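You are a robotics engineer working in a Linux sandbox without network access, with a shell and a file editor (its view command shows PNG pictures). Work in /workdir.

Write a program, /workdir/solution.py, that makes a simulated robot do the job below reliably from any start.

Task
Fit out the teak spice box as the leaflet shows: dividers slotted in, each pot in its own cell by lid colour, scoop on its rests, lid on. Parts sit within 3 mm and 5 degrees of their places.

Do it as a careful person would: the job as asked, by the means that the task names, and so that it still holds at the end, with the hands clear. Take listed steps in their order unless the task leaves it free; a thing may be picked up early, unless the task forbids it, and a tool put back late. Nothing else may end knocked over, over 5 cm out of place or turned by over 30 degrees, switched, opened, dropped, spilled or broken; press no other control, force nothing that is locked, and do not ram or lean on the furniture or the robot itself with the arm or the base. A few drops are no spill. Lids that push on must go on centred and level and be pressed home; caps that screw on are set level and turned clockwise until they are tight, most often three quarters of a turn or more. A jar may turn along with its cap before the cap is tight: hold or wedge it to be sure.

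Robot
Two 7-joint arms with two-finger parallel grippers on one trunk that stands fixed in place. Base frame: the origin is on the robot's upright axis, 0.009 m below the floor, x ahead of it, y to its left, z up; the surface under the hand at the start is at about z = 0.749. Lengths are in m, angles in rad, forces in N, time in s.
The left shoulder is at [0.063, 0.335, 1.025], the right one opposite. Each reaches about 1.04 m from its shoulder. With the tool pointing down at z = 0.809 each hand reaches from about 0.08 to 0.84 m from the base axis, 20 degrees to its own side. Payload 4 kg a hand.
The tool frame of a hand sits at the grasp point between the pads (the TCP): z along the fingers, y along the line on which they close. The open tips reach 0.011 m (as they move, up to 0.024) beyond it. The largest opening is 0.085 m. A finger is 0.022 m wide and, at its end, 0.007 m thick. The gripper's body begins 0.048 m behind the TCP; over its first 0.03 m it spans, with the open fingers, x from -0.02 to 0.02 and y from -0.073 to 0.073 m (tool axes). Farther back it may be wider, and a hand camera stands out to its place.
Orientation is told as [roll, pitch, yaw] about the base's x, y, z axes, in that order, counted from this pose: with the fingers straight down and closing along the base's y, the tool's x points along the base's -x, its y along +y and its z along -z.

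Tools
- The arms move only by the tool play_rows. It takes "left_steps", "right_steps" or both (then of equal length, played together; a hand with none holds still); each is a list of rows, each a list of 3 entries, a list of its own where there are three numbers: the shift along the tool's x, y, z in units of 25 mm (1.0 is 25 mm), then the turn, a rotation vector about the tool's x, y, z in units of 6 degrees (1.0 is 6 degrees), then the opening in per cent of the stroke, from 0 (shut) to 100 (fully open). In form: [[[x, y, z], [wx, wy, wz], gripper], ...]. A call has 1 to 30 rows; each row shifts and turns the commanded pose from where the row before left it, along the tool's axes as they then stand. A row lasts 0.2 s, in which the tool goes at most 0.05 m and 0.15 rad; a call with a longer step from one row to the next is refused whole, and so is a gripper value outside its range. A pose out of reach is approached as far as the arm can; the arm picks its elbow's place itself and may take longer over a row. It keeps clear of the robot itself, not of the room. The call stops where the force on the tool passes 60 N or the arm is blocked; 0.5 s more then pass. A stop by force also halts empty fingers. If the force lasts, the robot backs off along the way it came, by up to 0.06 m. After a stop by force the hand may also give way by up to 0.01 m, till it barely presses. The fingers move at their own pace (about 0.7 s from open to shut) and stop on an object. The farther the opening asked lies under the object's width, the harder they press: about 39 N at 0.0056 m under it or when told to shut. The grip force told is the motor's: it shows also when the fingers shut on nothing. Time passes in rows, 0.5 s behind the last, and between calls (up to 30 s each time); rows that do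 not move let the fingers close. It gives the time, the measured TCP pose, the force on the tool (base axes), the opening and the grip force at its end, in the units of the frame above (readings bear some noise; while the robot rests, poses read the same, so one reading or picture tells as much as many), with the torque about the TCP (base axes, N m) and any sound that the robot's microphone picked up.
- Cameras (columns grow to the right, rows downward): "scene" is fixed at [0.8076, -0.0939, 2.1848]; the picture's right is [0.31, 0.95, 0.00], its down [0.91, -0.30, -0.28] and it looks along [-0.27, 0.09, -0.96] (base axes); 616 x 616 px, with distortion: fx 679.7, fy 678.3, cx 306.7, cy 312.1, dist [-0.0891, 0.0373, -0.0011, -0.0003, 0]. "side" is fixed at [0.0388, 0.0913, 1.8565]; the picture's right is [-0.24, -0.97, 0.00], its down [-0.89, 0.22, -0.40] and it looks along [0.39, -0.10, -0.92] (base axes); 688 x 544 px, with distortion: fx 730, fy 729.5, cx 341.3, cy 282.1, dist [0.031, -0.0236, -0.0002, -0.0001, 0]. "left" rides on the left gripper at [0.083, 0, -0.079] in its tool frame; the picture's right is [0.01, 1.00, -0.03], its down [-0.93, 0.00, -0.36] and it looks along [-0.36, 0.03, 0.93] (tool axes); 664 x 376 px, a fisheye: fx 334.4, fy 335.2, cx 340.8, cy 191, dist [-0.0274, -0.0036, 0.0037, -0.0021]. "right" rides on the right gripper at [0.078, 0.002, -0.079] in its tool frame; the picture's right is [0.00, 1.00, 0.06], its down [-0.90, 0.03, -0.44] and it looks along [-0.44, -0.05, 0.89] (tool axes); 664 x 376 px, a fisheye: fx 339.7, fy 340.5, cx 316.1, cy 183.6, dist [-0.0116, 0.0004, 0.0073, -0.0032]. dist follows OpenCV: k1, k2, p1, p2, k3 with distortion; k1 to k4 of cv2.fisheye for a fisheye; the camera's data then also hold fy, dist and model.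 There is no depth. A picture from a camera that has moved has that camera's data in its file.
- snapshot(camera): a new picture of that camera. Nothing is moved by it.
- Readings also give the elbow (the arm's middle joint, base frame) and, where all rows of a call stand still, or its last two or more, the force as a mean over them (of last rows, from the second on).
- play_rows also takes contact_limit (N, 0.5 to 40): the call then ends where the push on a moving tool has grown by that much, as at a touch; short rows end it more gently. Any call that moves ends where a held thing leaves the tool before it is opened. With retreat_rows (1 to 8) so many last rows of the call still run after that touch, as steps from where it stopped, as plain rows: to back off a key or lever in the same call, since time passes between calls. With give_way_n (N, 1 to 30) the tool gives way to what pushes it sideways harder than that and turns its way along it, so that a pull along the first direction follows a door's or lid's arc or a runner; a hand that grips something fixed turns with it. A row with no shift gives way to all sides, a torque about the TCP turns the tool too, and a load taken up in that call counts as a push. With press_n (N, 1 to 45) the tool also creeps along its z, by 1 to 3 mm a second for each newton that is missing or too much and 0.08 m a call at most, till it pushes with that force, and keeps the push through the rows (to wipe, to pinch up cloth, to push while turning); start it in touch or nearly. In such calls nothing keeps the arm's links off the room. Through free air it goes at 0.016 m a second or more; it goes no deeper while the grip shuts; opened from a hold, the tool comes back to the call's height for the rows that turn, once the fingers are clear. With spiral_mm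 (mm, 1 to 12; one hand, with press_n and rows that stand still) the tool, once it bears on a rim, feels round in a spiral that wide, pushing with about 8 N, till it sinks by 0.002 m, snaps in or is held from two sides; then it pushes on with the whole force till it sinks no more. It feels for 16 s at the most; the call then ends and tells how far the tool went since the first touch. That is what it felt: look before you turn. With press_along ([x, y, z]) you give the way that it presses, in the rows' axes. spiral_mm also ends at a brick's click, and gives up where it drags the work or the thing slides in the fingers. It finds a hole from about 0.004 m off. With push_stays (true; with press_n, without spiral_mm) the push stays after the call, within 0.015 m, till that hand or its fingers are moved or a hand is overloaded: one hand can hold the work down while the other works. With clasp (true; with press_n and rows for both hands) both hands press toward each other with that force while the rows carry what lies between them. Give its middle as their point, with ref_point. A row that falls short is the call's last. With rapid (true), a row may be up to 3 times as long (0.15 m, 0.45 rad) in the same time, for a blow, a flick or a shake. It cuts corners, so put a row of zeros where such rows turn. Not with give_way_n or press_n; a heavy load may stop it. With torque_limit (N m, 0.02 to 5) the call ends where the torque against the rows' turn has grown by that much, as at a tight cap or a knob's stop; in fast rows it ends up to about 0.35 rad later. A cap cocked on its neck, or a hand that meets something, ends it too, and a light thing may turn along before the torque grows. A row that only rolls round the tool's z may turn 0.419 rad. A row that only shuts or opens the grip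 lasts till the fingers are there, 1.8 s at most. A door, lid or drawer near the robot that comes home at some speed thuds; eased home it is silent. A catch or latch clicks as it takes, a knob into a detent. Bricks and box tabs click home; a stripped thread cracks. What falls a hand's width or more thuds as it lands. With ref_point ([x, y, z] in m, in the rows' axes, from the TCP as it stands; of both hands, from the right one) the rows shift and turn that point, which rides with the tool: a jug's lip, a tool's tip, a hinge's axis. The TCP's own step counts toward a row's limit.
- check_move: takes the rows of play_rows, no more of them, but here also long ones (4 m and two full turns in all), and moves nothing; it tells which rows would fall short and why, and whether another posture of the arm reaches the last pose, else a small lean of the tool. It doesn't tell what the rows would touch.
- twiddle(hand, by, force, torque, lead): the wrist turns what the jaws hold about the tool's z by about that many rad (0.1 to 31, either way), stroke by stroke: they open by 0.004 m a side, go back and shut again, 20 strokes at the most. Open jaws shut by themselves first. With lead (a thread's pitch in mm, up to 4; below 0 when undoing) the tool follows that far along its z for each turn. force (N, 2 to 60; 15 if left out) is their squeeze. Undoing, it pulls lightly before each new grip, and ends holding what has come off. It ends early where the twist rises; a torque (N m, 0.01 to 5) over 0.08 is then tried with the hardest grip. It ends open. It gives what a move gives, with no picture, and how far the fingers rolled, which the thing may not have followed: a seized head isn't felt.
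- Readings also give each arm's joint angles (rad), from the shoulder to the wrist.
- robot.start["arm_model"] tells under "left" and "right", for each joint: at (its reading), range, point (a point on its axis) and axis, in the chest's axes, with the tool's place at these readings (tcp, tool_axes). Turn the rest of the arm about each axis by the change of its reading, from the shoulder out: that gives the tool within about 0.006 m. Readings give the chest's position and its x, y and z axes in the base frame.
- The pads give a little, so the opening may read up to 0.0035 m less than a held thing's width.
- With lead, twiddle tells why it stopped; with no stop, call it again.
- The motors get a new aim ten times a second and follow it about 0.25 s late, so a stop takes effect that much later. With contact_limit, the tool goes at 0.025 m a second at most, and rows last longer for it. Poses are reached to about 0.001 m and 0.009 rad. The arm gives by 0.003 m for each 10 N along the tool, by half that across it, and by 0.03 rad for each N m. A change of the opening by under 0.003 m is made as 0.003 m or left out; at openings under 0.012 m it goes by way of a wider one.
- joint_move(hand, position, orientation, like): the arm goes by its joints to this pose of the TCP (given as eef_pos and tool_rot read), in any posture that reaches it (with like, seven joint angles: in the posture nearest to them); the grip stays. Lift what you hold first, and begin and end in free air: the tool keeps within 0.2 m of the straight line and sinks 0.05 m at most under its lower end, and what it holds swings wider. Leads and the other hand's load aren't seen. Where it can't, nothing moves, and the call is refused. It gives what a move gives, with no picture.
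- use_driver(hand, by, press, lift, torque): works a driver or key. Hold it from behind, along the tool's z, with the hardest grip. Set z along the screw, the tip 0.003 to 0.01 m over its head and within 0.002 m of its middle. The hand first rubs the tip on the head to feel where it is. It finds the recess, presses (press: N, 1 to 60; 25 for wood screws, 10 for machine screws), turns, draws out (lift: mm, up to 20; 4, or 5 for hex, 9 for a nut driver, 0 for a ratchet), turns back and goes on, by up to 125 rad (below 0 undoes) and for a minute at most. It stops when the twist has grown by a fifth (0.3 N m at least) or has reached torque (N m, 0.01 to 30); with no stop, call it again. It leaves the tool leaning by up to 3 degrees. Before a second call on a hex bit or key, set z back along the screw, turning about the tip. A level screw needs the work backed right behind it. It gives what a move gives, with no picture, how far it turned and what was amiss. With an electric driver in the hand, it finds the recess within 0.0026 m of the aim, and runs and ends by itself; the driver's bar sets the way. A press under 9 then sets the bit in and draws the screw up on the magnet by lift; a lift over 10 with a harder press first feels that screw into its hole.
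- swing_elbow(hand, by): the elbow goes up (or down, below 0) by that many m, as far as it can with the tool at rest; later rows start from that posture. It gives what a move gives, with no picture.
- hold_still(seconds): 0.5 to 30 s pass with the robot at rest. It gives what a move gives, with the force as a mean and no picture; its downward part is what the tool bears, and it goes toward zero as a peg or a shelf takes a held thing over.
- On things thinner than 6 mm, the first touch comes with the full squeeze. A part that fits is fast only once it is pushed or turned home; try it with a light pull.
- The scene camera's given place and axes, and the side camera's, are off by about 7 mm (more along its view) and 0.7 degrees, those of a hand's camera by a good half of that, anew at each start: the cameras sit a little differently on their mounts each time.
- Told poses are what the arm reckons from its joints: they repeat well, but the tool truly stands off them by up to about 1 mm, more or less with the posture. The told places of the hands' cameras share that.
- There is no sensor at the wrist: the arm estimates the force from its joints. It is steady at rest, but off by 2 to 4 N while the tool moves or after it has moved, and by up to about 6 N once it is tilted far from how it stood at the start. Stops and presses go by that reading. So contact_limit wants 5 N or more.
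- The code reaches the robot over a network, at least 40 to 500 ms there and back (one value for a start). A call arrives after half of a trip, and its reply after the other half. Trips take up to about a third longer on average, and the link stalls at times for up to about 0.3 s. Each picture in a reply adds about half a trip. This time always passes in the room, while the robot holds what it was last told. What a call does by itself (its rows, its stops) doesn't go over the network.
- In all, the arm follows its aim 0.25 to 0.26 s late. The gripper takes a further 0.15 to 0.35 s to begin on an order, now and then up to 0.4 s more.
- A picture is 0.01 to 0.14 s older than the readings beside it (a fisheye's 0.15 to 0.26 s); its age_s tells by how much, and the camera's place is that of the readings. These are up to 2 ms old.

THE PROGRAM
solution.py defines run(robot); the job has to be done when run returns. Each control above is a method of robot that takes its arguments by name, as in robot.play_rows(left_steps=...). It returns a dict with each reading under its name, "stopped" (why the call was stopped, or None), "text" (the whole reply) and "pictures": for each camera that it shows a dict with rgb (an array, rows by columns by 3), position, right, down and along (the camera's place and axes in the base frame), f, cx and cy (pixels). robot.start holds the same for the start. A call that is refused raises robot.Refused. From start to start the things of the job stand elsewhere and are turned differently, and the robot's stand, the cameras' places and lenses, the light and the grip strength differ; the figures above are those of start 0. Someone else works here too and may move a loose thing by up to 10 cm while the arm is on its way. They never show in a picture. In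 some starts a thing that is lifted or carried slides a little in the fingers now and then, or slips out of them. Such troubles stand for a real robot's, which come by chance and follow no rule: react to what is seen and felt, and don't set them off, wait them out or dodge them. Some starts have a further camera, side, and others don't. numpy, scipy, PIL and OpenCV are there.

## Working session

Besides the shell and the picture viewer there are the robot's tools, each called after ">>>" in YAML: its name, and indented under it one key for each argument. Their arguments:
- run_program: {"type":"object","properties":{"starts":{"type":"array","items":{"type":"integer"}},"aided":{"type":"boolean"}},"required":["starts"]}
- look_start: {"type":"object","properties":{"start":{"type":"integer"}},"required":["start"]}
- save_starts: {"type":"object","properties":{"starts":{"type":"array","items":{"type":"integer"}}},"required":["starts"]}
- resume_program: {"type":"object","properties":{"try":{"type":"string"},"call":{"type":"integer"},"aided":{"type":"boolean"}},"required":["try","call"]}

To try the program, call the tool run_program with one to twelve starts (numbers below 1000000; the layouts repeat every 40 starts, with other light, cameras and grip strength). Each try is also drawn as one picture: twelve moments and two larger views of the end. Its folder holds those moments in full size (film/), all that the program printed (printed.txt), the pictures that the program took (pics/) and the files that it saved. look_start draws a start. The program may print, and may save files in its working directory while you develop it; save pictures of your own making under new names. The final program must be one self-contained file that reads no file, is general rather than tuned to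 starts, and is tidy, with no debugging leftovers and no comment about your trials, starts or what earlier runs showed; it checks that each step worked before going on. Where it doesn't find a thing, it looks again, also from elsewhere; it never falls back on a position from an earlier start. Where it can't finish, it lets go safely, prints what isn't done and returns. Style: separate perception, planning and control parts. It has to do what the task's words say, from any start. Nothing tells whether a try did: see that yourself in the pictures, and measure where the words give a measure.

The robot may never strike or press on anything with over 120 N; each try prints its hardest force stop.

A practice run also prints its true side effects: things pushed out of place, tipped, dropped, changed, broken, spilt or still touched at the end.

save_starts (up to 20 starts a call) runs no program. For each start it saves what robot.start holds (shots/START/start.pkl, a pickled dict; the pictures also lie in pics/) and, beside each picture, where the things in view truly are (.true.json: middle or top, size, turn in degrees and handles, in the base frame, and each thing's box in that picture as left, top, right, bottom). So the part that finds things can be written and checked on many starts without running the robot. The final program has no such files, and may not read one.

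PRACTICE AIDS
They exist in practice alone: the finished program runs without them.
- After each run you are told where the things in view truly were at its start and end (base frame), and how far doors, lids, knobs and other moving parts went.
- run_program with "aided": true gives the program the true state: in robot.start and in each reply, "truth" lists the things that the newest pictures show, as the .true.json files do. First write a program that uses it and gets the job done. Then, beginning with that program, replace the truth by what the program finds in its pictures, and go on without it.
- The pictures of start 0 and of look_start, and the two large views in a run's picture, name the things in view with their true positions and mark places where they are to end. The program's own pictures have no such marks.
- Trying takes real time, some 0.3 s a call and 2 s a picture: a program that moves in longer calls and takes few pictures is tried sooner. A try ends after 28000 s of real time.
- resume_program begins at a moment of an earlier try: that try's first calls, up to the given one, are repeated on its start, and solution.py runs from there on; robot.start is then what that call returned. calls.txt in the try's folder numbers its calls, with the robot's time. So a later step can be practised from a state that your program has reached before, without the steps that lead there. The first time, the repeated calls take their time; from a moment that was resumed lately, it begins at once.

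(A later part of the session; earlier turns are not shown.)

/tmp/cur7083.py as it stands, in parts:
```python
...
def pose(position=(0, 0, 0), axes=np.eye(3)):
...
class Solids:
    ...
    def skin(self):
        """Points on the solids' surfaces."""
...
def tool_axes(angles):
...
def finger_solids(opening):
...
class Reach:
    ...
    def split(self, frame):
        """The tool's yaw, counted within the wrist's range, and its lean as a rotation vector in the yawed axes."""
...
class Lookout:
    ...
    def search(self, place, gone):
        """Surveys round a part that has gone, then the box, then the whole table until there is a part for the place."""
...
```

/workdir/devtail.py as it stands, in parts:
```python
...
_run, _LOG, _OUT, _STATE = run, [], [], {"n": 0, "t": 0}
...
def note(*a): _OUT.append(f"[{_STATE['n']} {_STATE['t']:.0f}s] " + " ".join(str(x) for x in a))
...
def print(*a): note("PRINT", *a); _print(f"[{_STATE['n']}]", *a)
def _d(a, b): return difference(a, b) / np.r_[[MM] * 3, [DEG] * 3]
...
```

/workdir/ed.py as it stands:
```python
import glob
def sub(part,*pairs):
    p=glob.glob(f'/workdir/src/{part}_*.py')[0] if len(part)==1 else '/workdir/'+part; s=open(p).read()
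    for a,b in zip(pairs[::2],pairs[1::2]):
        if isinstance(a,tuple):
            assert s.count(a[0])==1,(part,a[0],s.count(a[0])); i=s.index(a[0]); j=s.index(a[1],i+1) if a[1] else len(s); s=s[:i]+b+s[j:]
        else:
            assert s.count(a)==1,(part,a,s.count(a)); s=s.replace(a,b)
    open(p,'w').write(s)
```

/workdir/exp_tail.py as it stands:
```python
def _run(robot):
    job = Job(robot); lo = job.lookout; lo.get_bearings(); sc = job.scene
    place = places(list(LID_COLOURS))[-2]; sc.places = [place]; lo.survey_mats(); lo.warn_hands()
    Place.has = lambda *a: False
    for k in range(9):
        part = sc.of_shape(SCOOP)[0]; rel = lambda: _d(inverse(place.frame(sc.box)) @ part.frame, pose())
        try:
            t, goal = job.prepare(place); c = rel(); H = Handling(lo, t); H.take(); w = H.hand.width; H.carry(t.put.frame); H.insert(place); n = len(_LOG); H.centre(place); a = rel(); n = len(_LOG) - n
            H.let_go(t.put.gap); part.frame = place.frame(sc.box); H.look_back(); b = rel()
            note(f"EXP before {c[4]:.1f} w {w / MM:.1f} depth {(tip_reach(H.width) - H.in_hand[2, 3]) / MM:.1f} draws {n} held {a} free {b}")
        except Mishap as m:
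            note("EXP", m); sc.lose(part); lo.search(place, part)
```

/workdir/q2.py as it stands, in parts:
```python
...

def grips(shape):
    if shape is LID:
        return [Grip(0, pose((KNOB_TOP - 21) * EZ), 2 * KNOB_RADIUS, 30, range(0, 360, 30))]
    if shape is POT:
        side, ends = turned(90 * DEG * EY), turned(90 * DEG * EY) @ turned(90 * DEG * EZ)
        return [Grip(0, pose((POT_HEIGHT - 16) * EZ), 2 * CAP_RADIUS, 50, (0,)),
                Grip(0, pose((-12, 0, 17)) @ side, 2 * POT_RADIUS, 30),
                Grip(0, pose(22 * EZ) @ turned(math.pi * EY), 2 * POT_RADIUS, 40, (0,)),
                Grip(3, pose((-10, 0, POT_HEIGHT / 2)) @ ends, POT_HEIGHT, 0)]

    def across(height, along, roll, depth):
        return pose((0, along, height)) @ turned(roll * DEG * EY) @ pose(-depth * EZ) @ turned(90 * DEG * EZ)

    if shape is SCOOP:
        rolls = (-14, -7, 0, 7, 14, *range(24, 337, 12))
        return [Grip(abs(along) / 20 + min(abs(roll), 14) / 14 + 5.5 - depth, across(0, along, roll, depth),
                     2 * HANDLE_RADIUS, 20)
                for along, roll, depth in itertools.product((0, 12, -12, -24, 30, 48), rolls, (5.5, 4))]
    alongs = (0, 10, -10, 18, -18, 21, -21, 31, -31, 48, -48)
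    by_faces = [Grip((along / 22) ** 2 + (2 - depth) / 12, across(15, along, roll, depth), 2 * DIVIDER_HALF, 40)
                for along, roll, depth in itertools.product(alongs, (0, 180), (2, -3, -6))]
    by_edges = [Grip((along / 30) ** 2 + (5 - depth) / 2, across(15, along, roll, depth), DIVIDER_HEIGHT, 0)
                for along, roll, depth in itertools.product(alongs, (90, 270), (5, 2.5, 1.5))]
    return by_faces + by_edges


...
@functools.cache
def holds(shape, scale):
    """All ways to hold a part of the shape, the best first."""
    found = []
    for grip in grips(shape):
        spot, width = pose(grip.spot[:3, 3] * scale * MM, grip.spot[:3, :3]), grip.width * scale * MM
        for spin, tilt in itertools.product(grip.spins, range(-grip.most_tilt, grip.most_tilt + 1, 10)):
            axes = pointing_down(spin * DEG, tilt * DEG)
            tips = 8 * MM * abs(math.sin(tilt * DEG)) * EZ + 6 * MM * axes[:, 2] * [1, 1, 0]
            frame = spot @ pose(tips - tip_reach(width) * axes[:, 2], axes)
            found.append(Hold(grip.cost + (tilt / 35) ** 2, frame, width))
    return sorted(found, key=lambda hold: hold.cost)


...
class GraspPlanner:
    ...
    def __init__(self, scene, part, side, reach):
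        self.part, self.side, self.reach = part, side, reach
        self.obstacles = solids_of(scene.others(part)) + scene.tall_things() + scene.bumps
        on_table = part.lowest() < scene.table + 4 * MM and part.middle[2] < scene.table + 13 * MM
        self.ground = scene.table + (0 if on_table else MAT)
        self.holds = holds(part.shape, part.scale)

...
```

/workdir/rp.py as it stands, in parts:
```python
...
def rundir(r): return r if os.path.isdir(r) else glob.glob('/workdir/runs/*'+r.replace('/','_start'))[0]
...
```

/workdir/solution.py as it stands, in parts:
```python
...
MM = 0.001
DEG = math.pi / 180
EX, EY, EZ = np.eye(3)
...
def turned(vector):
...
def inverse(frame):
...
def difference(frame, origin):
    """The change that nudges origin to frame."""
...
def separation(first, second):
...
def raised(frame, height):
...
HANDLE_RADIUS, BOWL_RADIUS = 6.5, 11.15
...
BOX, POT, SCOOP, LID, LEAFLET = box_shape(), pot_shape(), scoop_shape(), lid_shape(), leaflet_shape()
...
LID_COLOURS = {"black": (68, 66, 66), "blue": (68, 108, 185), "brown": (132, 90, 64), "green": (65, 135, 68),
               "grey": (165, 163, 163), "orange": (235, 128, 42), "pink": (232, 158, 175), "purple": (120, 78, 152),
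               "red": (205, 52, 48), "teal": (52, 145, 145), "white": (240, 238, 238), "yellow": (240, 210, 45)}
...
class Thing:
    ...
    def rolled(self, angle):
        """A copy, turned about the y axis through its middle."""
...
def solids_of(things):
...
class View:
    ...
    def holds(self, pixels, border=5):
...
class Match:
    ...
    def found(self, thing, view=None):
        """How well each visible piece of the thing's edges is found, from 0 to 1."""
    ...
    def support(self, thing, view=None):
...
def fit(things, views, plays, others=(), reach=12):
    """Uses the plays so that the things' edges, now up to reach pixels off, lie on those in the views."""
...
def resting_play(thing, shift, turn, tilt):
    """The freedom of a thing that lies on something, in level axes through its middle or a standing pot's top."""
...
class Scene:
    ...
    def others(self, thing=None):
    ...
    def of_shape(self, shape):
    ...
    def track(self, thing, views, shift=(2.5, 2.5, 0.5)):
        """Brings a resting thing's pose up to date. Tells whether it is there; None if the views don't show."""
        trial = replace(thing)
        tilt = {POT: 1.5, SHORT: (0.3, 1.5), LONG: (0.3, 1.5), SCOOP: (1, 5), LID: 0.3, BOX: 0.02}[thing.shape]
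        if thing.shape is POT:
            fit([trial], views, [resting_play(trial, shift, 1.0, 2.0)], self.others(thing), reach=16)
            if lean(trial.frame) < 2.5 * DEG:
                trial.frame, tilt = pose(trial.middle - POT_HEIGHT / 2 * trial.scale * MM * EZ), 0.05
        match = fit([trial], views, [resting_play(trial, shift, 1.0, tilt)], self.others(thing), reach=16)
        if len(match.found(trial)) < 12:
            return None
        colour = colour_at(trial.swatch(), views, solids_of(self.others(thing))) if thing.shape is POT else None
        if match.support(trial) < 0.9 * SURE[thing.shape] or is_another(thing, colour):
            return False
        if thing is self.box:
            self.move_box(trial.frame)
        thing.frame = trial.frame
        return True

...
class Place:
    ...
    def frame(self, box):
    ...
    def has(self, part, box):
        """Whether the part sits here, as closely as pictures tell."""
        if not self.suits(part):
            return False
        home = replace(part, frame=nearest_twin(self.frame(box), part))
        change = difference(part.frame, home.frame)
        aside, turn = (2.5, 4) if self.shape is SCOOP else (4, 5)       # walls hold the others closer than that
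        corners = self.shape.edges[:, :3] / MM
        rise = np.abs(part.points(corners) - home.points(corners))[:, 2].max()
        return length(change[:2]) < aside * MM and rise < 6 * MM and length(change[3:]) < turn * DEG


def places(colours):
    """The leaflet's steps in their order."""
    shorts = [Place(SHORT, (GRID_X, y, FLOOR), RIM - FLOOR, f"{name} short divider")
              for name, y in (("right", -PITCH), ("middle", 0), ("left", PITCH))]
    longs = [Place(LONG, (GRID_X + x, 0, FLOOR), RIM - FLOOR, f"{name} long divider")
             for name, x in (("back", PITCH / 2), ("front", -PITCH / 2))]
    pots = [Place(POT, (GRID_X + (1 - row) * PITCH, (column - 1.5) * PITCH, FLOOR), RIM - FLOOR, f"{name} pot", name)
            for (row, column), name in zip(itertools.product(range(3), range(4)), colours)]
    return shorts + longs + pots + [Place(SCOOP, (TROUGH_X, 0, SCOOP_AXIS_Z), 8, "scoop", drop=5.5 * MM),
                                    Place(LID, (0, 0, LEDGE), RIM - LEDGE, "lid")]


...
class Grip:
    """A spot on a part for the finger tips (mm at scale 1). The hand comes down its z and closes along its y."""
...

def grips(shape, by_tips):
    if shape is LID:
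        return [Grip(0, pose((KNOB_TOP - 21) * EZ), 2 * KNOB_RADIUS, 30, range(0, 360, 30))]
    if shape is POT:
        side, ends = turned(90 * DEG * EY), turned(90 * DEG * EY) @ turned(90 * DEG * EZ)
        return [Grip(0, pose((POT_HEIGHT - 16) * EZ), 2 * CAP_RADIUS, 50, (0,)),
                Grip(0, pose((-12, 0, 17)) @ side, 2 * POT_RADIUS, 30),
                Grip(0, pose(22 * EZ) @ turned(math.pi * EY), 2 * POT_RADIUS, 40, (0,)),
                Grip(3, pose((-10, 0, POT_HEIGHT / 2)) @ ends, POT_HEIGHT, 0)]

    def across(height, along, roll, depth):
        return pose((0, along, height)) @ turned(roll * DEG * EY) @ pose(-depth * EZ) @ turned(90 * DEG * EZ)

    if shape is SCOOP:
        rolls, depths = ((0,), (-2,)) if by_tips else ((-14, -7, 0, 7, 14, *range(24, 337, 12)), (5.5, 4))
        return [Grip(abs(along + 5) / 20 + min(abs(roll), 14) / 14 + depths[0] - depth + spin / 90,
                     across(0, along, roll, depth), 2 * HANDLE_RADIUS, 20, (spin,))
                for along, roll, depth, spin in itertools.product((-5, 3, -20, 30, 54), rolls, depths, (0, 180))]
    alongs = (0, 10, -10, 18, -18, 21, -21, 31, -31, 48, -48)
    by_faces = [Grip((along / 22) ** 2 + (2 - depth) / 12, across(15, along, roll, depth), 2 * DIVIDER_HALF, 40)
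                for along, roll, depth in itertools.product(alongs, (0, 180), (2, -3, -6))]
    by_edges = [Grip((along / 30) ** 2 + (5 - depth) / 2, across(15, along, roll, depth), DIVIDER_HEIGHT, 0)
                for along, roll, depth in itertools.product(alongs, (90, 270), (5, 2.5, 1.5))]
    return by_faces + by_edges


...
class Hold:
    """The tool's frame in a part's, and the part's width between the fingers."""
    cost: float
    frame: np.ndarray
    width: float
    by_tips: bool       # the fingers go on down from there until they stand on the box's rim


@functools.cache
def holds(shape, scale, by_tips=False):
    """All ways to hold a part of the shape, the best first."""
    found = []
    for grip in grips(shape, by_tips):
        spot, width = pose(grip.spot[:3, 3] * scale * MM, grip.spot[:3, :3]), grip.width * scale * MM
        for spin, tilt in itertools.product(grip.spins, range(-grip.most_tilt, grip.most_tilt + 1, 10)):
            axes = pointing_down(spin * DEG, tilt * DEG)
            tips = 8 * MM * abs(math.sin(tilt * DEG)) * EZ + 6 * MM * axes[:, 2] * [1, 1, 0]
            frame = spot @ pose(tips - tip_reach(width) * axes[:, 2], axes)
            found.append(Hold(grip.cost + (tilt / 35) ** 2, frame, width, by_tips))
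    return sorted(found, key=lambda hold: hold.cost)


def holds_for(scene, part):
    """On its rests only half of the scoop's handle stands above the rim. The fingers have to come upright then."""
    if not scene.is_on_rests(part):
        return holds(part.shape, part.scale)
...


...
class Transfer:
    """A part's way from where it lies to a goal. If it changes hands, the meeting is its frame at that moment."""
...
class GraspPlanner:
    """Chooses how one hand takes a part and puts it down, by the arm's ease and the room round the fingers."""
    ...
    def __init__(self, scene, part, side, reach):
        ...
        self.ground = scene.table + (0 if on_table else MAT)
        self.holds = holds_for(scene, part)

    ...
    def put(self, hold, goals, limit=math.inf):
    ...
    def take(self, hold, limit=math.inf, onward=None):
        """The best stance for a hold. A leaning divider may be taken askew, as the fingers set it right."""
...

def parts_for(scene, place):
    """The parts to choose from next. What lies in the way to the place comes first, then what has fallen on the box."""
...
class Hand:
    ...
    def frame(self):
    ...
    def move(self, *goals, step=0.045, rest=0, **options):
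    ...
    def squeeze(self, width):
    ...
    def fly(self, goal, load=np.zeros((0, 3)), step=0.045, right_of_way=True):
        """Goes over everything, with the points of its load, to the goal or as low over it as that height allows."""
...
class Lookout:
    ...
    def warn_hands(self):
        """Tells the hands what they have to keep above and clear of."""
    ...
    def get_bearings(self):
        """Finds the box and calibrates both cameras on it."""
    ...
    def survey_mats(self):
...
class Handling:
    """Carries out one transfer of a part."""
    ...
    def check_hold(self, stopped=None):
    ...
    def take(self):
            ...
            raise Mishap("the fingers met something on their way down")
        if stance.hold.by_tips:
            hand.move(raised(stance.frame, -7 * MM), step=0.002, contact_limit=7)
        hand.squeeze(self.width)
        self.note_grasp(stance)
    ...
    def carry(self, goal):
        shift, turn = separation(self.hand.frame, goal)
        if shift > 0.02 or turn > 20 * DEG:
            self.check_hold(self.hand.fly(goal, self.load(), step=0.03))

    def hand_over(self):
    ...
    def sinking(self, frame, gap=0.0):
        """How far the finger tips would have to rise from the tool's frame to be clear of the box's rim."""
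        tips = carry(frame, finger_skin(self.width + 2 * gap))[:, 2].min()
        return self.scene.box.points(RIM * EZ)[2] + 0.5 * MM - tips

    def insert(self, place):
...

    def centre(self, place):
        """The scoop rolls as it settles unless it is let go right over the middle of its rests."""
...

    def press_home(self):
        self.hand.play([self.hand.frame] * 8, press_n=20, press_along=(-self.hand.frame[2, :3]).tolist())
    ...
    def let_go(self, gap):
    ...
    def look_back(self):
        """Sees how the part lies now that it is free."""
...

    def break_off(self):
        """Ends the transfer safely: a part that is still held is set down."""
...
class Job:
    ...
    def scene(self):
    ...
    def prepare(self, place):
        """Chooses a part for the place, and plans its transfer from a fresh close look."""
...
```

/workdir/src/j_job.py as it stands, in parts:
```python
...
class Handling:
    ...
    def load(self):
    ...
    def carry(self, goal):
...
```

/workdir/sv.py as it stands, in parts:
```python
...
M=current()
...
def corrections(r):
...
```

```bash
cd /workdir && for s in 6 12 25 33; do echo $s; grep -E "EXP|STOP|TEXT" runs/021_start$s/notes.txt | grep -v "as much as was asked"| cut -c1-170; done; grep "take cost" runs/021_start33/notes.txt | cut -c1-200
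```

```text
6
[74 189s] EXP before 4.0 w 11.2 depth 1.0 draws 0 held [ 0.07  0.26  5.06  0.23  0.61 -0.03] free [-0.12  0.4   0.22  0.08 -3.63 -0.01]
[104 233s] EXP before -1.5 w 11.2 depth 4.3 draws 6 held [ 0.01 -0.46  4.06  0.18 -0.15  0.08] free [ -0.01  -0.31  -0.39  -0.85 -22.49   0.23]
[113 259s] EXP it is not between the fingers
[167 368s] EXP before -3.8 w 10.8 depth 3.1 draws 8 held [-0.32 -0.35  4.67  0.32  0.17 -0.13] free [-0.67 -0.03 -1.23 -0.71  9.2   0.13]
[190 401s] EXP before 9.1 w 10.8 depth 2.9 draws 0 held [-0.04  0.52  4.37 -0.29  0.02 -0.01] free [ 0.15  0.27 -0.67 -0.49  2.1  -0.09]
[213 434s] EXP before 1.5 w 10.8 depth 2.9 draws 0 held [ 0.13  0.2   3.53 -0.64  0.49 -0.47] free [  0.45   0.68  -0.64  -0.24 -10.74  -0.06]
[237 467s] EXP before -9.8 w 10.8 depth 2.4 draws 1 held [-0.08  0.82  4.61  0.34  0.15 -0.  ] free [-0.41  0.23 -1.09 -0.66 10.22  0.12]
[260 499s] EXP before 8.5 w 10.8 depth 3.7 draws 0 held [-0.06 -0.14  5.14 -0.18 -0.16 -0.04] free [  0.48  -0.59  -0.67  -0.79 -11.98  -0.03]
[267 518s] EXP it is not between the fingers
12
[75 190s] EXP before 4.4 w 11.6 depth 3.7 draws 1 held [-0.07  0.4   4.36  0.15  0.33 -0.11] free [ 0.14  0.64 -0.64 -0.41  0.59  0.  ]
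[98 223s] EXP before 0.5 w 11.6 depth 2.6 draws 0 held [ 0.08  0.64  1.32  0.   -0.05  0.43] free [-0.06  0.39 -0.7  -0.7  -1.92  0.07]
[121 257s] EXP before -2.3 w 11.6 depth 2.8 draws 0 held [-0.04 -0.29  4.25 -0.08 -0.09 -0.26] free [ -0.24  -0.32  -0.69  -0.19 -11.01   0.13]
[146 294s] EXP before -10.8 w 11.6 depth 2.8 draws 1 held [-0.01 -0.03  5.79  0.19 -0.19  0.09] free [-0.33  0.56 -0.48 -2.43 -5.23  0.47]
[201 355s] EXP before -7.4 w 11.6 depth 1.7 draws 1 held [-0.    0.28  7.57  0.1  -0.36  0.11] free [ 0.38  0.11 -0.17 -0.14 11.34 -0.11]
[226 395s] EXP before 12.2 w 11.6 depth 2.8 draws 1 held [ 0.02 -0.41  4.97 -0.   -0.12  0.12] free [  0.01  -0.48  -0.16   0.08 -11.61   0.06]
[258 443s] EXP before -9.9 w 11.6 depth 3.4 draws 8 held [ 0.45 -0.06  6.    0.38  0.17 -0.05] free [-0.3   0.05 -1.43 -0.74 -6.26  0.25]
[288 485s] EXP before -4.1 w 11.6 depth 1.7 draws 4 held [ 0.13  0.02  4.51 -0.37  0.11  0.19] free [ -0.3   -0.2   -1.24  -0.45 -12.95   0.07]
[314 527s] EXP before -13.7 w 11.6 depth 2.6 draws 2 held [ 0.01  0.1   5.33  0.32 -0.   -0.35] free [ 0.01 -0.4   1.38  0.4   8.82  0.13]
25
[78 187s] EXP before -4.7 w 12.7 depth 1.6 draws 5 held [ 0.01 -0.52  3.94  0.08 -0.12 -0.12] free [ 0.27 -0.25  0.31 -0.68  5.14 -0.12]
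[109 237s] EXP before 4.7 w 12.7 depth 4.0 draws 7 held [-0.02  0.23  6.16 -0.02  0.15  0.03] free [  0.17   0.09   0.3    0.25 -17.08  -0.02]
[136 284s] EXP before -15.3 w 12.7 depth 3.8 draws 2 held [0.   0.72 4.47 0.11 0.39 0.26] free [-0.17  1.21  1.09  0.07 -9.92 -0.04]
[166 345s] EXP before -10.8 w 12.7 depth -0.2 draws 1 held [ 0.15 -0.68  6.11  0.17 -0.47 -0.13] free [-0.21 -1.18  0.43 -0.08  7.24  0.11]
[189 379s] EXP before 9.8 w 12.7 depth 3.4 draws 0 held [ 0.13  0.3   5.23 -0.45  0.2  -0.11] free [ 0.25  0.85  0.17  0.49 11.8   0.14]
[200 403s] EXP the hand does not get there
[201 405s] TEXT heard: thud
33
[78 204s] EXP before 2.4 w 11.3 depth 5.1 draws 1 held [ 0.06  0.63  6.41 -0.11 -0.21 -0.  ] free [  0.61   0.26  -1.6    1.28 -14.     0.06]
[89 246s] EXP it is not between the fingers
[104 294s] EXP there is no way to take it
[118 345s] EXP there is no way to take it
[132 398s] EXP there is no way to take it
[146 448s] EXP there is no way to take it
[160 500s] EXP there is no way to take it
[174 552s] EXP there is no way to take it
[188 606s] EXP there is no way to take it
[53 159s] take cost 4.97: left cost 3.34 gap 2.5 yaw -266 tilt 2 hold [ 0.   -4.35 19.72] -> left cost 1.63 gap 6.0 yaw -262 tilt 0 hold [ 0.   -4.35 19.72] 
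[82 221s] take cost 14.43: left cost 3.58 gap 12.0 yaw -262 tilt 19 hold [12.03 53.27 24.72] -> left cost 6.37 gap 2.5 yaw -257 tilt 32 hold [12.03 53.27 24.72] 
```

```bash
cd /workdir && awk -F'[][ ]' '$2>=189 && $2<=206' runs/021_start25/notes.txt | cut -c1-230; python er.py 021/25 190 206; python er.py 021/6 92 104
```

```text
[189 379s] track  True scoop sup 0.65 0.57/58 0.70/59 moved [ 0.2   0.63  0.21 -0.36  9.78  0.12]
[189 379s] track  True scoop sup 0.66 0.58/58 0.70/59 moved [-0.01  0.23 -0.04  0.02  2.02  0.03]
[189 379s] EXP before 9.8 w 12.7 depth 3.4 draws 0 held [ 0.13  0.3   5.23 -0.45  0.2  -0.11] free [ 0.25  0.85  0.17  0.49 11.8   0.14]
[191 384s] track  True scoop sup 0.65 0.65/58 moved [-0.67 -0.22 -0.29 -0.07 -3.13 -0.16]
[191 384s] take cost 1.42: right cost 0.95 gap 12.0 yaw -266 tilt 0 hold [-3.95 -5.07 26.22] -> right cost 0.47 gap 6.0 yaw -266 tilt 9 hold [-3.95 -5.07 26.22] 
[196 398s]   width 12.7 of 13.2 err [ 0.38  1.53 -3.66 -0.   -0.17  0.1 ] force [1.8, 1.3, 4.7]
[199 400s]    fit box sup 0.66 0.67/41 0.64/102 moved [ 0.03 -0.02 -0.26 -0.01  0.01  0.02]
[199 400s]    fit scoop sup 0.57 0.55/53 0.56/22 moved [ 0.47  0.22  1.03 -0.3   3.71  0.2 ]
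[199 400s]    fit scoop sup 0.60 0.59/53 0.56/22 moved [ 0.44  0.07  1.63 -0.91  0.53  0.06]
[199 400s]    fit scoop sup 0.67 0.67/53 0.60/22 moved [  0.44   0.     1.77   1.16 -28.99   0.13]
[200 403s]   SHORT right [-16.54  -8.95  -0.61  -0.12  -0.06  -0.05] [0.61 0.03 0.82] [ 0.51  1.43 -0.06  0.06 -0.11  1.96 -2.06]
[200 403s]   inserted [-16.54  -8.95  19.49  -0.12  -0.06  -0.05] force [-0.6, 0.0, 0.7] width 12.7
[200 403s] EXP the hand does not get there
[200 403s] lose scoop 
[200 403s] survey [0.58 0.03 0.8 ] cpu 30
[201 405s] TEXT heard: thud
190 20   ask [  5.83  17.84  11.19 -13.69   0.57  89.01] err [-0.03 -0.54 -0.89 -0.08 -0.43 -0.03] at [596.6  48.1 889. ] 84.8 [0.3, 1.5, -0.3] 
192 20   ask [  2.82 -17.13 -10.64   6.45   7.23 -89.93] err [-0.02  0.43  0.44  0.11 -0.11  0.22] at [599.4  31.4 878.8] 37.2 [0.7, 1.6, 1.5] 
193 5   ask [  0.02  -0.43 -35.44  -0.11   0.11  -0.22] err [ 0.18 -0.07 -0.66 -0.08  0.17 -0.18] at [599.6  30.9 842.7] 37.2 [0.2, 0.6, 1.8] 
194 13 C ask [ -0.18   0.07 -34.34   0.08  -0.17   0.18] err [ 0.38  0.23  0.74 -0.02  0.11  0.22] at [599.8  31.2 809.1] 37.2 [0.4, -0.4, 2.1] 
195 8 C ask [-0.38 -0.23 -7.74  0.02 -0.11 -0.22] err [-0.62  0.63  1.74 -0.01 -0.    0.1 ] at [598.8  31.6 803.1] 37.2 [0.7, 0.8, 3.6] 
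196 2   ask [ 0. -0.  0.  0.  0.  0.] err [ 1.    0.9   1.6   0.01 -0.17 -0.  ] at [599.8  32.5 804.7] 12.7 [1.8, 1.3, 4.7] 
197 8   ask [-0. -0. 12. -0.  0. -0.] err [-1.4  -1.5  -3.4  -0.01  0.17  0.  ] at [598.4  31.  813.3] 12.7 [0.0, 1.3, 0.1] 
200 8   ask [-7.91 -8.17  8.41 -0.76 20.15 -0.08] err [-0.29  0.27 -0.61 -0.12 -0.06 -0.05] at [590.2  23.1 821.1] 12.7 [-0.6, 0.0, 0.7] 
201 4   ask [-4.04 -2.3  33.81 -0.    0.   -0.  ] err [ 0.64  0.    0.19  0.25 -0.33  0.05] at [586.8  20.8 855.1] 85.2 [-0.9, 1.6, 1.5] 
202 26   ask [ 139.83 -395.2   452.18  -27.37  -59.2    87.14] err [ 1.67 -0.6  -0.68  0.23  0.4  -0.16] at [ 728.3 -375.  1306.6] 85.2 [-0.1, 1.0, -0.1] 
203 9   ask [-17.27 -36.13   7.06   5.78  -2.67 -27.47] err [-0.43 -0.07 -0.36 -0.01  0.09 -0.12] at [ 648.6  191.9 1010. ] 84.8 [-0.8, -2.0, -0.4] 
205 15   ask [-31.27 -65.22  12.34 -10.95  -4.43 -49.35] err [-0.23 -0.08 -0.34  0.15 -0.03  0.11] at [ 559.     4.  1046.7] 84.8 [-0.8, 0.7, -0.8] 
94 3   ask [ 0.06 -0.38 -0.15 -0.23  0.91 -0.14] err [-0.46 -0.02 -0.35  0.17 -0.16  0.08] at [494.   24.2 803. ] 10.8 [2.2, 0.1, 0.4] 
95 3   ask [ 0.46  0.02  0.35 -0.17  0.16 -0.08] err [-0.26  0.08  0.85 -0.43  0.29 -0.44] at [494.2  24.3 804.2] 10.8 [0.6, -0.2, -0.6] 
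96 3   ask [ 0.26 -0.08 -0.85  0.43 -0.29  0.44] err [ 0.44  0.38 -0.45  0.17 -0.16  0.02] at [494.9  24.6 802.9] 10.8 [0.2, 0.8, -2.1] 
97 3   ask [-0.44 -0.38  0.45 -0.17  0.16 -0.02] err [-0.76 -0.72  0.45  0.17 -0.16  0.02] at [493.7  23.5 803.8] 10.8 [0.7, 1.2, -0.7] 
98 3   ask [ 0.76  0.72 -0.45 -0.17  0.16 -0.02] err [ 0.74  0.68 -0.45 -0.43  0.28  0.08] at [495.2  24.9 802.9] 10.8 [0.5, 1.3, -1.0] 
99 3   ask [-0.74 -0.68  0.45  0.43 -0.28 -0.08] err [-0.06 -0.52  0.25  0.17 -0.16  0.08] at [494.4  23.7 803.6] 10.8 [1.3, 1.3, -0.2] 
100 2   ask [0. 0. 0. 0. 0. 0.] err [ 0.1   0.1  -0.1  -0.11  0.01 -0.  ] at [494.5  23.8 803.5] 23.8 [1.2, 1.2, -0.2] 
101 7   ask [-0.36  0.02 30.   -0.   -0.    0.  ] err [-0.04 -0.42  0.   -0.01 -0.11  0.  ] at [494.1  23.4 833.5] 23.8 [0.2, -0.1, -2.4] 
102 4   ask [ 0.04  0.42 40.    0.01  0.11 -0.  ] err [-0.04  0.78  0.1  -0.   -0.   -0.  ] at [494.1  24.6 873.6] 23.8 [-0.9, 0.0, -2.1] 
```

```bash
cd /workdir && cat > er3.py <<'E'
from sv import *
np.set_printoptions(precision=1,suppress=True,linewidth=200)
fr=lambda R,sd: M.pose(R[sd+'_eef_pos'],M.tool_axes(R[sd+'_tool_rot']))
for run in sys.argv[1:]:
    s,L=load(run); cor,sc=corrections(run); l=[l for l in open(rundir(run)+'/notes.txt') if '] calibrate' in l][-1]
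    z=float(re.search(r'calibrate \[(.*?)\]',l).group(1).split()[2]); rim=z+43*sc; out=[]; rel=[]
    def tips(r,sd): return M.carry(fr(r,sd),M.finger_solids(r[sd+'_width']).skin())[:,2].min()*1e3-rim
    for n,(name,kw,r) in enumerate(L[:-1]):
        if name!='play_rows' or n<60: continue
        sd='left' if 'left_steps' in kw else 'right'; nx=L[n+1][2]
        if 'contact_limit' in kw and r[sd+'_width']>.016 and sd+'_width' in nx and nx[sd+'_width']<.014 and abs(tips(r,sd))<8:
            out.append(f"{n+1}{sd[0]} {tips(r,sd):.1f}{'S' if r['stopped'] else ''} f{r[sd+'_force'][2]:.0f} o{r[sd+'_width']*1e3:.0f}>{tips(nx,sd):.1f} f{nx[sd+'_force'][2]:.0f} w{nx[sd+'_width']*1e3:.1f}")
        pv=next(L[i][2] for i in range(n-1,0,-1) if 'left_width' in L[i][2])
        if len(kw[sd+'_steps'])==2 and .008<pv[sd+'_width']<.014 and kw[sd+'_steps'][0][2]>17 and abs(tips(r,sd))<8: rel.append(f"{tips(pv,sd):.1f}>{tips(r,sd):.1f}{'S' if r['stopped'] else ''} f{r[sd+'_force'][2]-pv[sd+'_force'][2]:.0f}")
    print(run,sc,*out,sep=' | '); print('   release',*rel,sep=' | ')
E
python er3.py 021/6 021/12 021/25 021/33 019/5 019/9 019/12 020/5 020/12
```

```text
021/6 | 0.8669 | 81l -0.5 f3 o36>-1.9 f1 w11.2 | 139l -0.8 f6 o36>-0.8 f4 w10.8 | 173l -0.6S f2 o36>-0.7 f2 w10.8 | 196l -0.8 f4 o36>-1.0 f5 w10.8 | 219l -0.6 f4 o35>-0.8 f3 w10.8 | 243l -1.5 f5 o36>-1.0 f6 w10.8
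   release | 1.1>1.3 f-0 | 1.0>1.1 f0 | 0.5>-0.2 f0 | 0.1>-0.5 f0 | 0.1>0.0 f-0 | 0.3>-0.9 f1 | -0.1>-1.1 f0
021/12 | 0.9267 | 81l -0.5 f4 o36>-0.4 f4 w11.6 | 104l -0.5 f3 o36>-0.5 f4 w12.0 | 128l -0.4 f3 o36>-0.7 f6 w11.6 | 152l -1.1 f4 o36>-0.3 f7 w12.0 | 208l -0.6 f3 o36>-0.3 f5 w11.6 | 233l -0.3 f3 o37>-0.9 f3 w11.6 | 264l -0.7 f6 o37>-1.8 f4 w11.6 | 295l -1.0 f5 o36>-0.5 f7 w11.6
   release | 1.0>0.2 f0 | -0.1>0.4 f-0 | 1.6>1.4 f-0 | 1.1>0.0 f0 | 0.4>-1.2 f3 | 1.2>0.2 f0 | 1.0>0.0 f0 | 1.2>0.3 f0 | 1.2>0.0 f0
021/25 | 1.0135 | 85r -1.0 f3 o37>-1.7 f4 w12.7 | 117l -1.6 f1 o37>-1.7 f2 w12.7 | 147r -1.0 f1 o37>-1.2 f5 w12.7 | 172r -0.9 f4 o37>-1.3 f5 w12.7 | 195r -0.9 f4 o37>-0.8 f5 w12.7
   release | 1.4>1.1 f1 | 1.1>0.4 f0 | -0.1>0.0 f-0 | 1.8>0.6 f0 | 0.5>0.3 f1
021/33 | 0.8692
   release | 0.3>-0.5 f0
019/5 | 0.9655
   release | -0.3>-0.1 f-8 | -3.5>-4.2 f-0 | -5.1>-4.8 f0 | -0.2>0.1 f-0 | 0.5>0.8 f0 | -3.0>-3.9 f0
019/9 | 0.9075
   release | 0.2>0.4 f-1 | -1.1>-0.5 f-3 | -1.1>-0.3S f-6
019/12 | 0.9264
   release | 0.2>-0.4 f-1 | 0.5>0.8 f-5 | 0.3>0.6 f-5 | 1.0>1.1 f-0 | -1.8>-0.8 f-3 | -1.3>-0.5 f-3
020/5 | 0.9653 | 75l -0.3 f-0 o18>0.5 f1 w11.6 | 84l 0.4 f-3 o17>0.6 f-3 w11.6 | 93l -0.4 f0 o18>1.1 f2 w11.6 | 102l 0.3 f-1 o17>0.5 f-1 w12.0 | 111l 0.9 f-2 o18>1.0 f-2 w11.6 | 120l 0.1 f-3 o18>0.5 f-3 w11.6 | 129l 0.8 f-2 o17>1.3 f-2 w11.6 | 138l 0.4 f-1 o18>0.7 f3 w11.6 | 147l -0.5 f-0 o18>0.4 f1 w12.0 | 156l -0.4 f-1 o18>0.1 f0 w11.6 | 165l 0.0 f-1 o18>0.3 f1 w12.0 | 174l 0.4 f1 o18>1.1 f2 w11.6
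   release | -0.4>-0.0 f-0 | 0.7>-0.7 f-2 | 0.7>-0.8 f-1 | 1.1>-0.4 f-5 | 0.7>-0.5 f-3 | 1.2>-0.7 f-2 | 1.0>-0.3 f-2 | 1.0>0.8 f-4 | 0.8>0.6 f-5 | 0.7>-0.6 f-4 | 0.5>-0.9 f-3 | 0.4>-0.7 f-3 | 0.9>-0.6 f-4
020/12 | 0.9265 | 78l 0.6 f0 o18>6.3 f1 w4.0 | 87l 0.6 f-0 o17>0.9 f-0 w10.8 | 96l 0.8 f-1 o17>6.8 f6 w0.0 | 105l 1.4 f0 o17>6.8 f6 w0.0 | 114l 0.6 f1 o17>6.9 f3 w0.0 | 123l 1.6 f0 o17>6.5 f7 w0.0 | 132l -0.3 f0 o17>6.5 f7 w0.0 | 141l 1.0 f-1 o17>6.0 f4 w4.0 | 150l 0.6 f0 o17>6.3 f7 w0.0 | 159l 1.4 f0 o17>6.1 f0 w3.2 | 168l -0.4 f-2 o17>6.3 f2 w1.6 | 177l 1.7 f0 o17>6.6 f5 w0.0
   release | 0.6>1.1 f0
```

```bash
cd /workdir && grep -E "^\[(10[5-9]|11[0-3]|26[1-7]) " runs/021_start6/notes.txt | cut -c1-200; python er.py 021/6 108 111; python er.py 021/6 263 266;  python er.py 021/33 84 87; grep -E "^\[(8[2-9]|10[0-4]) " runs/021_start33/notes.txt | cut -c1-200
```

```text
[108 245s] track  True scoop sup 0.67 0.67/58 moved [-0.29 -0.62  0.51  1.11  1.56 -0.12]
[108 245s] take cost 1.79: left cost 0.90 gap 12.0 yaw -274 tilt 0 hold [ 9.32 -4.33 24.52] -> left cost 0.90 gap 2.5 yaw -274 tilt 21 hold [ 9.32 -4.33 24.52] 
[113 259s]   width 34.6 of 11.3 err [ 2.35  0.87 -6.05 -0.2  -0.1   0.17] force [3.3, 0.4, 2.3]
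[113 259s] EXP it is not between the fingers
[113 259s] lose scoop 
[113 259s] survey [0.5  0.03 0.78] cpu 44
[262 505s] track  True scoop sup 0.67 0.67/56 moved [-0.48 -0.24  0.67  1.2   1.66  0.12]
[262 505s] take cost 1.22: left cost 1.06 gap 12.0 yaw -274 tilt 0 hold [ 4.66 -4.33 25.82] -> left cost 0.16 gap 6.0 yaw -274 tilt 10 hold [ 4.66 -4.33 25.82] 
[267 518s]   width 35.3 of 11.3 err [ 2.18  0.38 -6.74  0.41 -0.14 -0.25] force [4.7, -1.8, 1.3]
[267 518s] EXP it is not between the fingers
[267 518s] lose scoop 
[267 518s] survey [0.5  0.03 0.78] cpu 69
109 20   ask [  3.65   5.23  -8.95   6.56   5.68 -89.8 ] err [ 0.15 -0.53 -0.75  0.08 -0.18  0.17] at [494.3  24.2 874.9] 35.6 [0.8, 1.3, -0.8] 
110 5   ask [ -0.15   0.53 -34.25  -0.08   0.18  -0.17] err [-0.35  0.37  0.35  0.08 -0.23  0.22] at [493.8  25.1 841. ] 35.6 [1.4, -1.0, -0.9] 
111 13 C ask [  0.35  -0.37 -35.35  -0.08   0.23  -0.22] err [-0.65  0.27  0.05  0.11  0.28 -0.23] at [493.5  25.  805.7] 35.6 [1.3, -1.4, -1.3] 
263 20   ask [  3.92   5.02  -9.46   7.01   6.46 -89.94] err [-0.12 -0.22 -0.44 -0.09  0.12  0.04] at [494.3  24.4 875.2] 35.3 [-0.1, 1.4, -0.1] 
264 5   ask [  0.12   0.22 -34.56   0.09  -0.12  -0.04] err [ 0.28  0.48  0.06 -0.09  0.12  0.04] at [494.7  25.1 840.7] 35.3 [-0.2, -0.2, 1.0] 
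265 13 C ask [ -0.28  -0.48 -35.06   0.09  -0.12  -0.04] err [-0.42 -0.62 -0.04 -0.09  0.12  0.04] at [494.   24.  805.6] 35.3 [-0.3, -1.5, 2.4] 
266 8 C ask [ 0.42  0.62 -6.96  0.09 -0.12 -0.04] err [ 1.68  0.28  0.06  0.29 -0.31  0.09] at [496.1  24.9 798.7] 35.6 [1.7, -1.4, 1.7] 
84 30   ask [  89.19  -64.59 -119.27   42.32  -33.57 -157.9 ] err [ 0.21  1.09  0.67  0.17 -0.06  0.03] at [563.4   7.5 918.2] 35.3 [-1.3, 0.7, 0.3] 
85 12   ask [ 27.73 -19.86 -37.05 -10.07  -6.37 -51.41] err [ 0.37 -0.24 -0.85  0.11  0.09  0.  ] at [591.5 -12.6 880.3] 35.3 [0.0, -0.5, -0.2] 
86 5   ask [ -0.63  -0.97 -34.78  -0.28  -0.04  -0.03] err [-0.17  0.37 -0.02  0.06 -0.48  0.03] at [590.7 -13.2 845.5] 35.3 [1.2, -0.9, 1.9] 
87 13 C ask [  0.17  -0.37 -34.98  -0.06   0.48  -0.03] err [-0.07 -0.73  0.48 -0.12 -0.02  0.03] at [590.8 -14.3 811. ] 35.3 [-0.9, 0.0, 2.3] 
[82 221s] track  True scoop sup 0.65 0.65/60 moved [ -1.63  -1.36  -0.12   1.24 -11.95  -0.79]
[82 221s] take cost 14.43: left cost 3.58 gap 12.0 yaw -262 tilt 19 hold [12.03 53.27 24.72] -> left cost 6.37 gap 2.5 yaw -257 tilt 32 hold [12.03 53.27 24.72] 
[89 246s]   width 31.7 of 11.3 err [ 1.33 -0.13 -3.82  0.1   0.51  0.21] force [0.9, 1.1, 4.4]
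[89 246s] EXP it is not between the fingers
[89 246s] lose scoop 
[89 246s] survey [ 0.6  -0.07  0.78] cpu 31
[104 294s] track  True box sup 0.66 0.69/133 0.64/120 0.62/155 moved [ 0.12 -0.24  0.51 -0.02  0.01  0.04]
[104 294s] add scoop 0.79 (np.float64(0.79), 180, 0.0) [597.6 -64.7 785.8] lean 32.6 x [0.83 0.12 0.54] z [-0.53 -0.08  0.84]  None
[104 294s] EXP there is no way to take it
[104 294s] lose scoop 
[104 294s] survey [ 0.6  -0.06  0.79] cpu 50
```

```bash
cd /workdir && python - <<'E'
from ed import sub
sub('g',
'def grips(shape, by_tips):','def grips(shape):',
'''        rolls, depths = ((0,), (-2,)) if by_tips else ((-14, -7, 0, 7, 14, *range(24, 337, 12)), (5.5, 4))
        return [Grip(abs(along + 5) / 20 + min(abs(roll), 14) / 14 + depths[0] - depth + spin / 90,
                     across(0, along, roll, depth), 2 * HANDLE_RADIUS, 20, (spin,))
                for along, roll, depth, spin in itertools.product((-5, 3, -20, 30, 54), rolls, depths, (0, 180))]
''','''        rolls = (-14, -7, 0, 7, 14, *range(24, 337, 12))
        return [Grip(abs(along + 5) / 20 + min(abs(roll), 14) / 14 + spin / 90,
                     across(0, along, roll, 4.5), 2 * HANDLE_RADIUS, 20, (spin,))
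                for along, roll, spin in itertools.product((-5, 3, -20, 30, 54), rolls, (0, 180))]
''',
'''    by_tips: bool       # the fingers go on down from there until they stand on the box's rim
''','','holds(shape, scale, by_tips=False)','holds(shape, scale)','in grips(shape, by_tips)','in grips(shape)',
'(tilt / 35) ** 2, frame, width, by_tips))','(tilt / 35) ** 2, frame, width))',
('def holds_for','@functools.cache\ndef finger_skin'),'',
'self.holds = holds_for(scene, part)','self.holds = holds(part.shape, part.scale)',
'drop=5.5 * MM','drop=5 * MM','(2.5, 4) if','(2.5, 3.5) if',
'''def parts_for(scene''','''def plan_touch(scene, reaches, part, goals):
    """A transfer that stays where it is: the easiest hold with level pads on a part that lies about at a goal."""
    planners = [GraspPlanner(scene, part, side, reach) for side, reach in reaches.items()]
    stances = [planner.put(hold, goals) for planner in planners for hold in planner.holds
               if abs(hold.frame[2, 1]) < 0.01]
    return min((Transfer(stance.cost + stance.hold.cost, part, stance, stance) for stance in stances if stance.hold),
               key=lambda transfer: transfer.cost, default=None)


def parts_for(scene''')
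sub('e','''        match = fit([trial], views, [resting_play(trial, shift, 1.0, tilt)], self.others(thing), reach=16)
''','''        trials = [trial.rolled(roll * DEG) for roll in ((0, 12, -12, 28, -28) if thing.shape is SCOOP else (0,))]
        match, trial = max(((fit([one], views, [resting_play(one, shift, 1.0, tilt)], others, reach=16), one)
                            for one in trials), key=lambda found: found[0].support(found[1]))
''','''        trial = replace(thing)
''','''        trial, others = replace(thing), self.others(thing)
''','2.0)], self.others(thing), reach=16)','2.0)], others, reach=16)','solids_of(self.others(thing)))','solids_of(others))')
sub('j',
'''        if stance.hold.by_tips:
            hand.move(raised(stance.frame, -7 * MM), step=0.002, contact_limit=7)
''','',
'''        shift, turn = separation(self.hand.frame, goal)
        if shift > 0.02 or turn > 20 * DEG:
            self.check_hold(self.hand.fly(goal, self.load(), step=0.03))
''','''        self.check_hold(self.hand.fly(goal, self.load(), step=0.03))
''',
('    def centre(self','    def press_home'),'',
"[2] + 0.5 * MM - tips","[2] + 0.3 * MM - tips",
'''    def break_off(self):''','''    def turn_back(self, place):
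        """Turns and slides the scoop on its rests toward its place, with finger tips that stand on the box's rim."""
        hand, home, gap = self.hand, place.frame(self.scene.box), 2.5 * MM
        change = difference(inverse(home) @ self.part.frame, pose())
        along, roll = pose(change[1] * EY), np.clip(change[4], -8 * DEG, 8 * DEG)
        hold = self.stance.hold.frame
        upright = turned(-math.atan2(-hold[0, 2], -hold[2, 2]) * EY) @ hold
        start = home @ along @ turned(roll / 2 * EY) @ raised(upright, place.drop)
        hand.opening = self.width + 2 * gap
        hand.move(raised(start, 0.006), step=0.02, rest=1)
        hand.move(raised(start, -0.012), step=0.002, contact_limit=6)
        if -0.3 * MM < self.sinking(hand.frame, gap) < 3 * MM:
            hand.squeeze(self.width)
            hand.move(raised(home @ turned(-roll * EY) @ inverse(home @ along) @ hand.frame, 1.2 * MM), rest=1)
        self.let_go(gap)

    def break_off(self):''')
open('exp_tail.py','w').write('''def _run(robot):
    job = Job(robot); lo = job.lookout; lo.get_bearings(); sc = job.scene
    place = places(list(LID_COLOURS))[-2]; sc.places = [place]; lo.survey_mats(); part = sc.of_shape(SCOOP)[0]; lo.warn_hands()
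    rel = lambda: _d(inverse(place.frame(sc.box)) @ part.frame, pose())
    t, goal = job.prepare(place); H = Handling(lo, t); H.take(); H.carry(t.put.frame); H.insert(place); a = rel(); hand = H.hand
    H.let_go(t.put.gap); part.frame = place.frame(sc.box); H.look_back(); b = rel()
    note(f"EXP held {a} free {b}")
    for k in range(14):
        aim = 0 if abs(b[4]) > 3.5 else (8 if k % 4 < 2 else -8); keep = part.frame; part.frame = part.rolled(-aim * DEG).frame
        n = len(_LOG); H.turn_back(place); part.frame = keep; H.look_back(); c = rel()
        ws = [round(l[2][hand.side + "_width"] / MM, 1) for l in _LOG[n + 2:n + 4]]; fs = [np.round(l[2][hand.side + "_force"]) for l in _LOG[n + 1:n + 5]]
        note(f"EXP roll {b[4]:.1f} aim {b[4] + np.clip(aim - b[4], -8, 8):.1f} got {c[4]:.1f}  {c[:3]} {ws}", *fs); b = c
''')
E
cat src/*.py devtail.py exp_tail.py > solution.py; python -m py_compile solution.py
```

```text
(no output)
```

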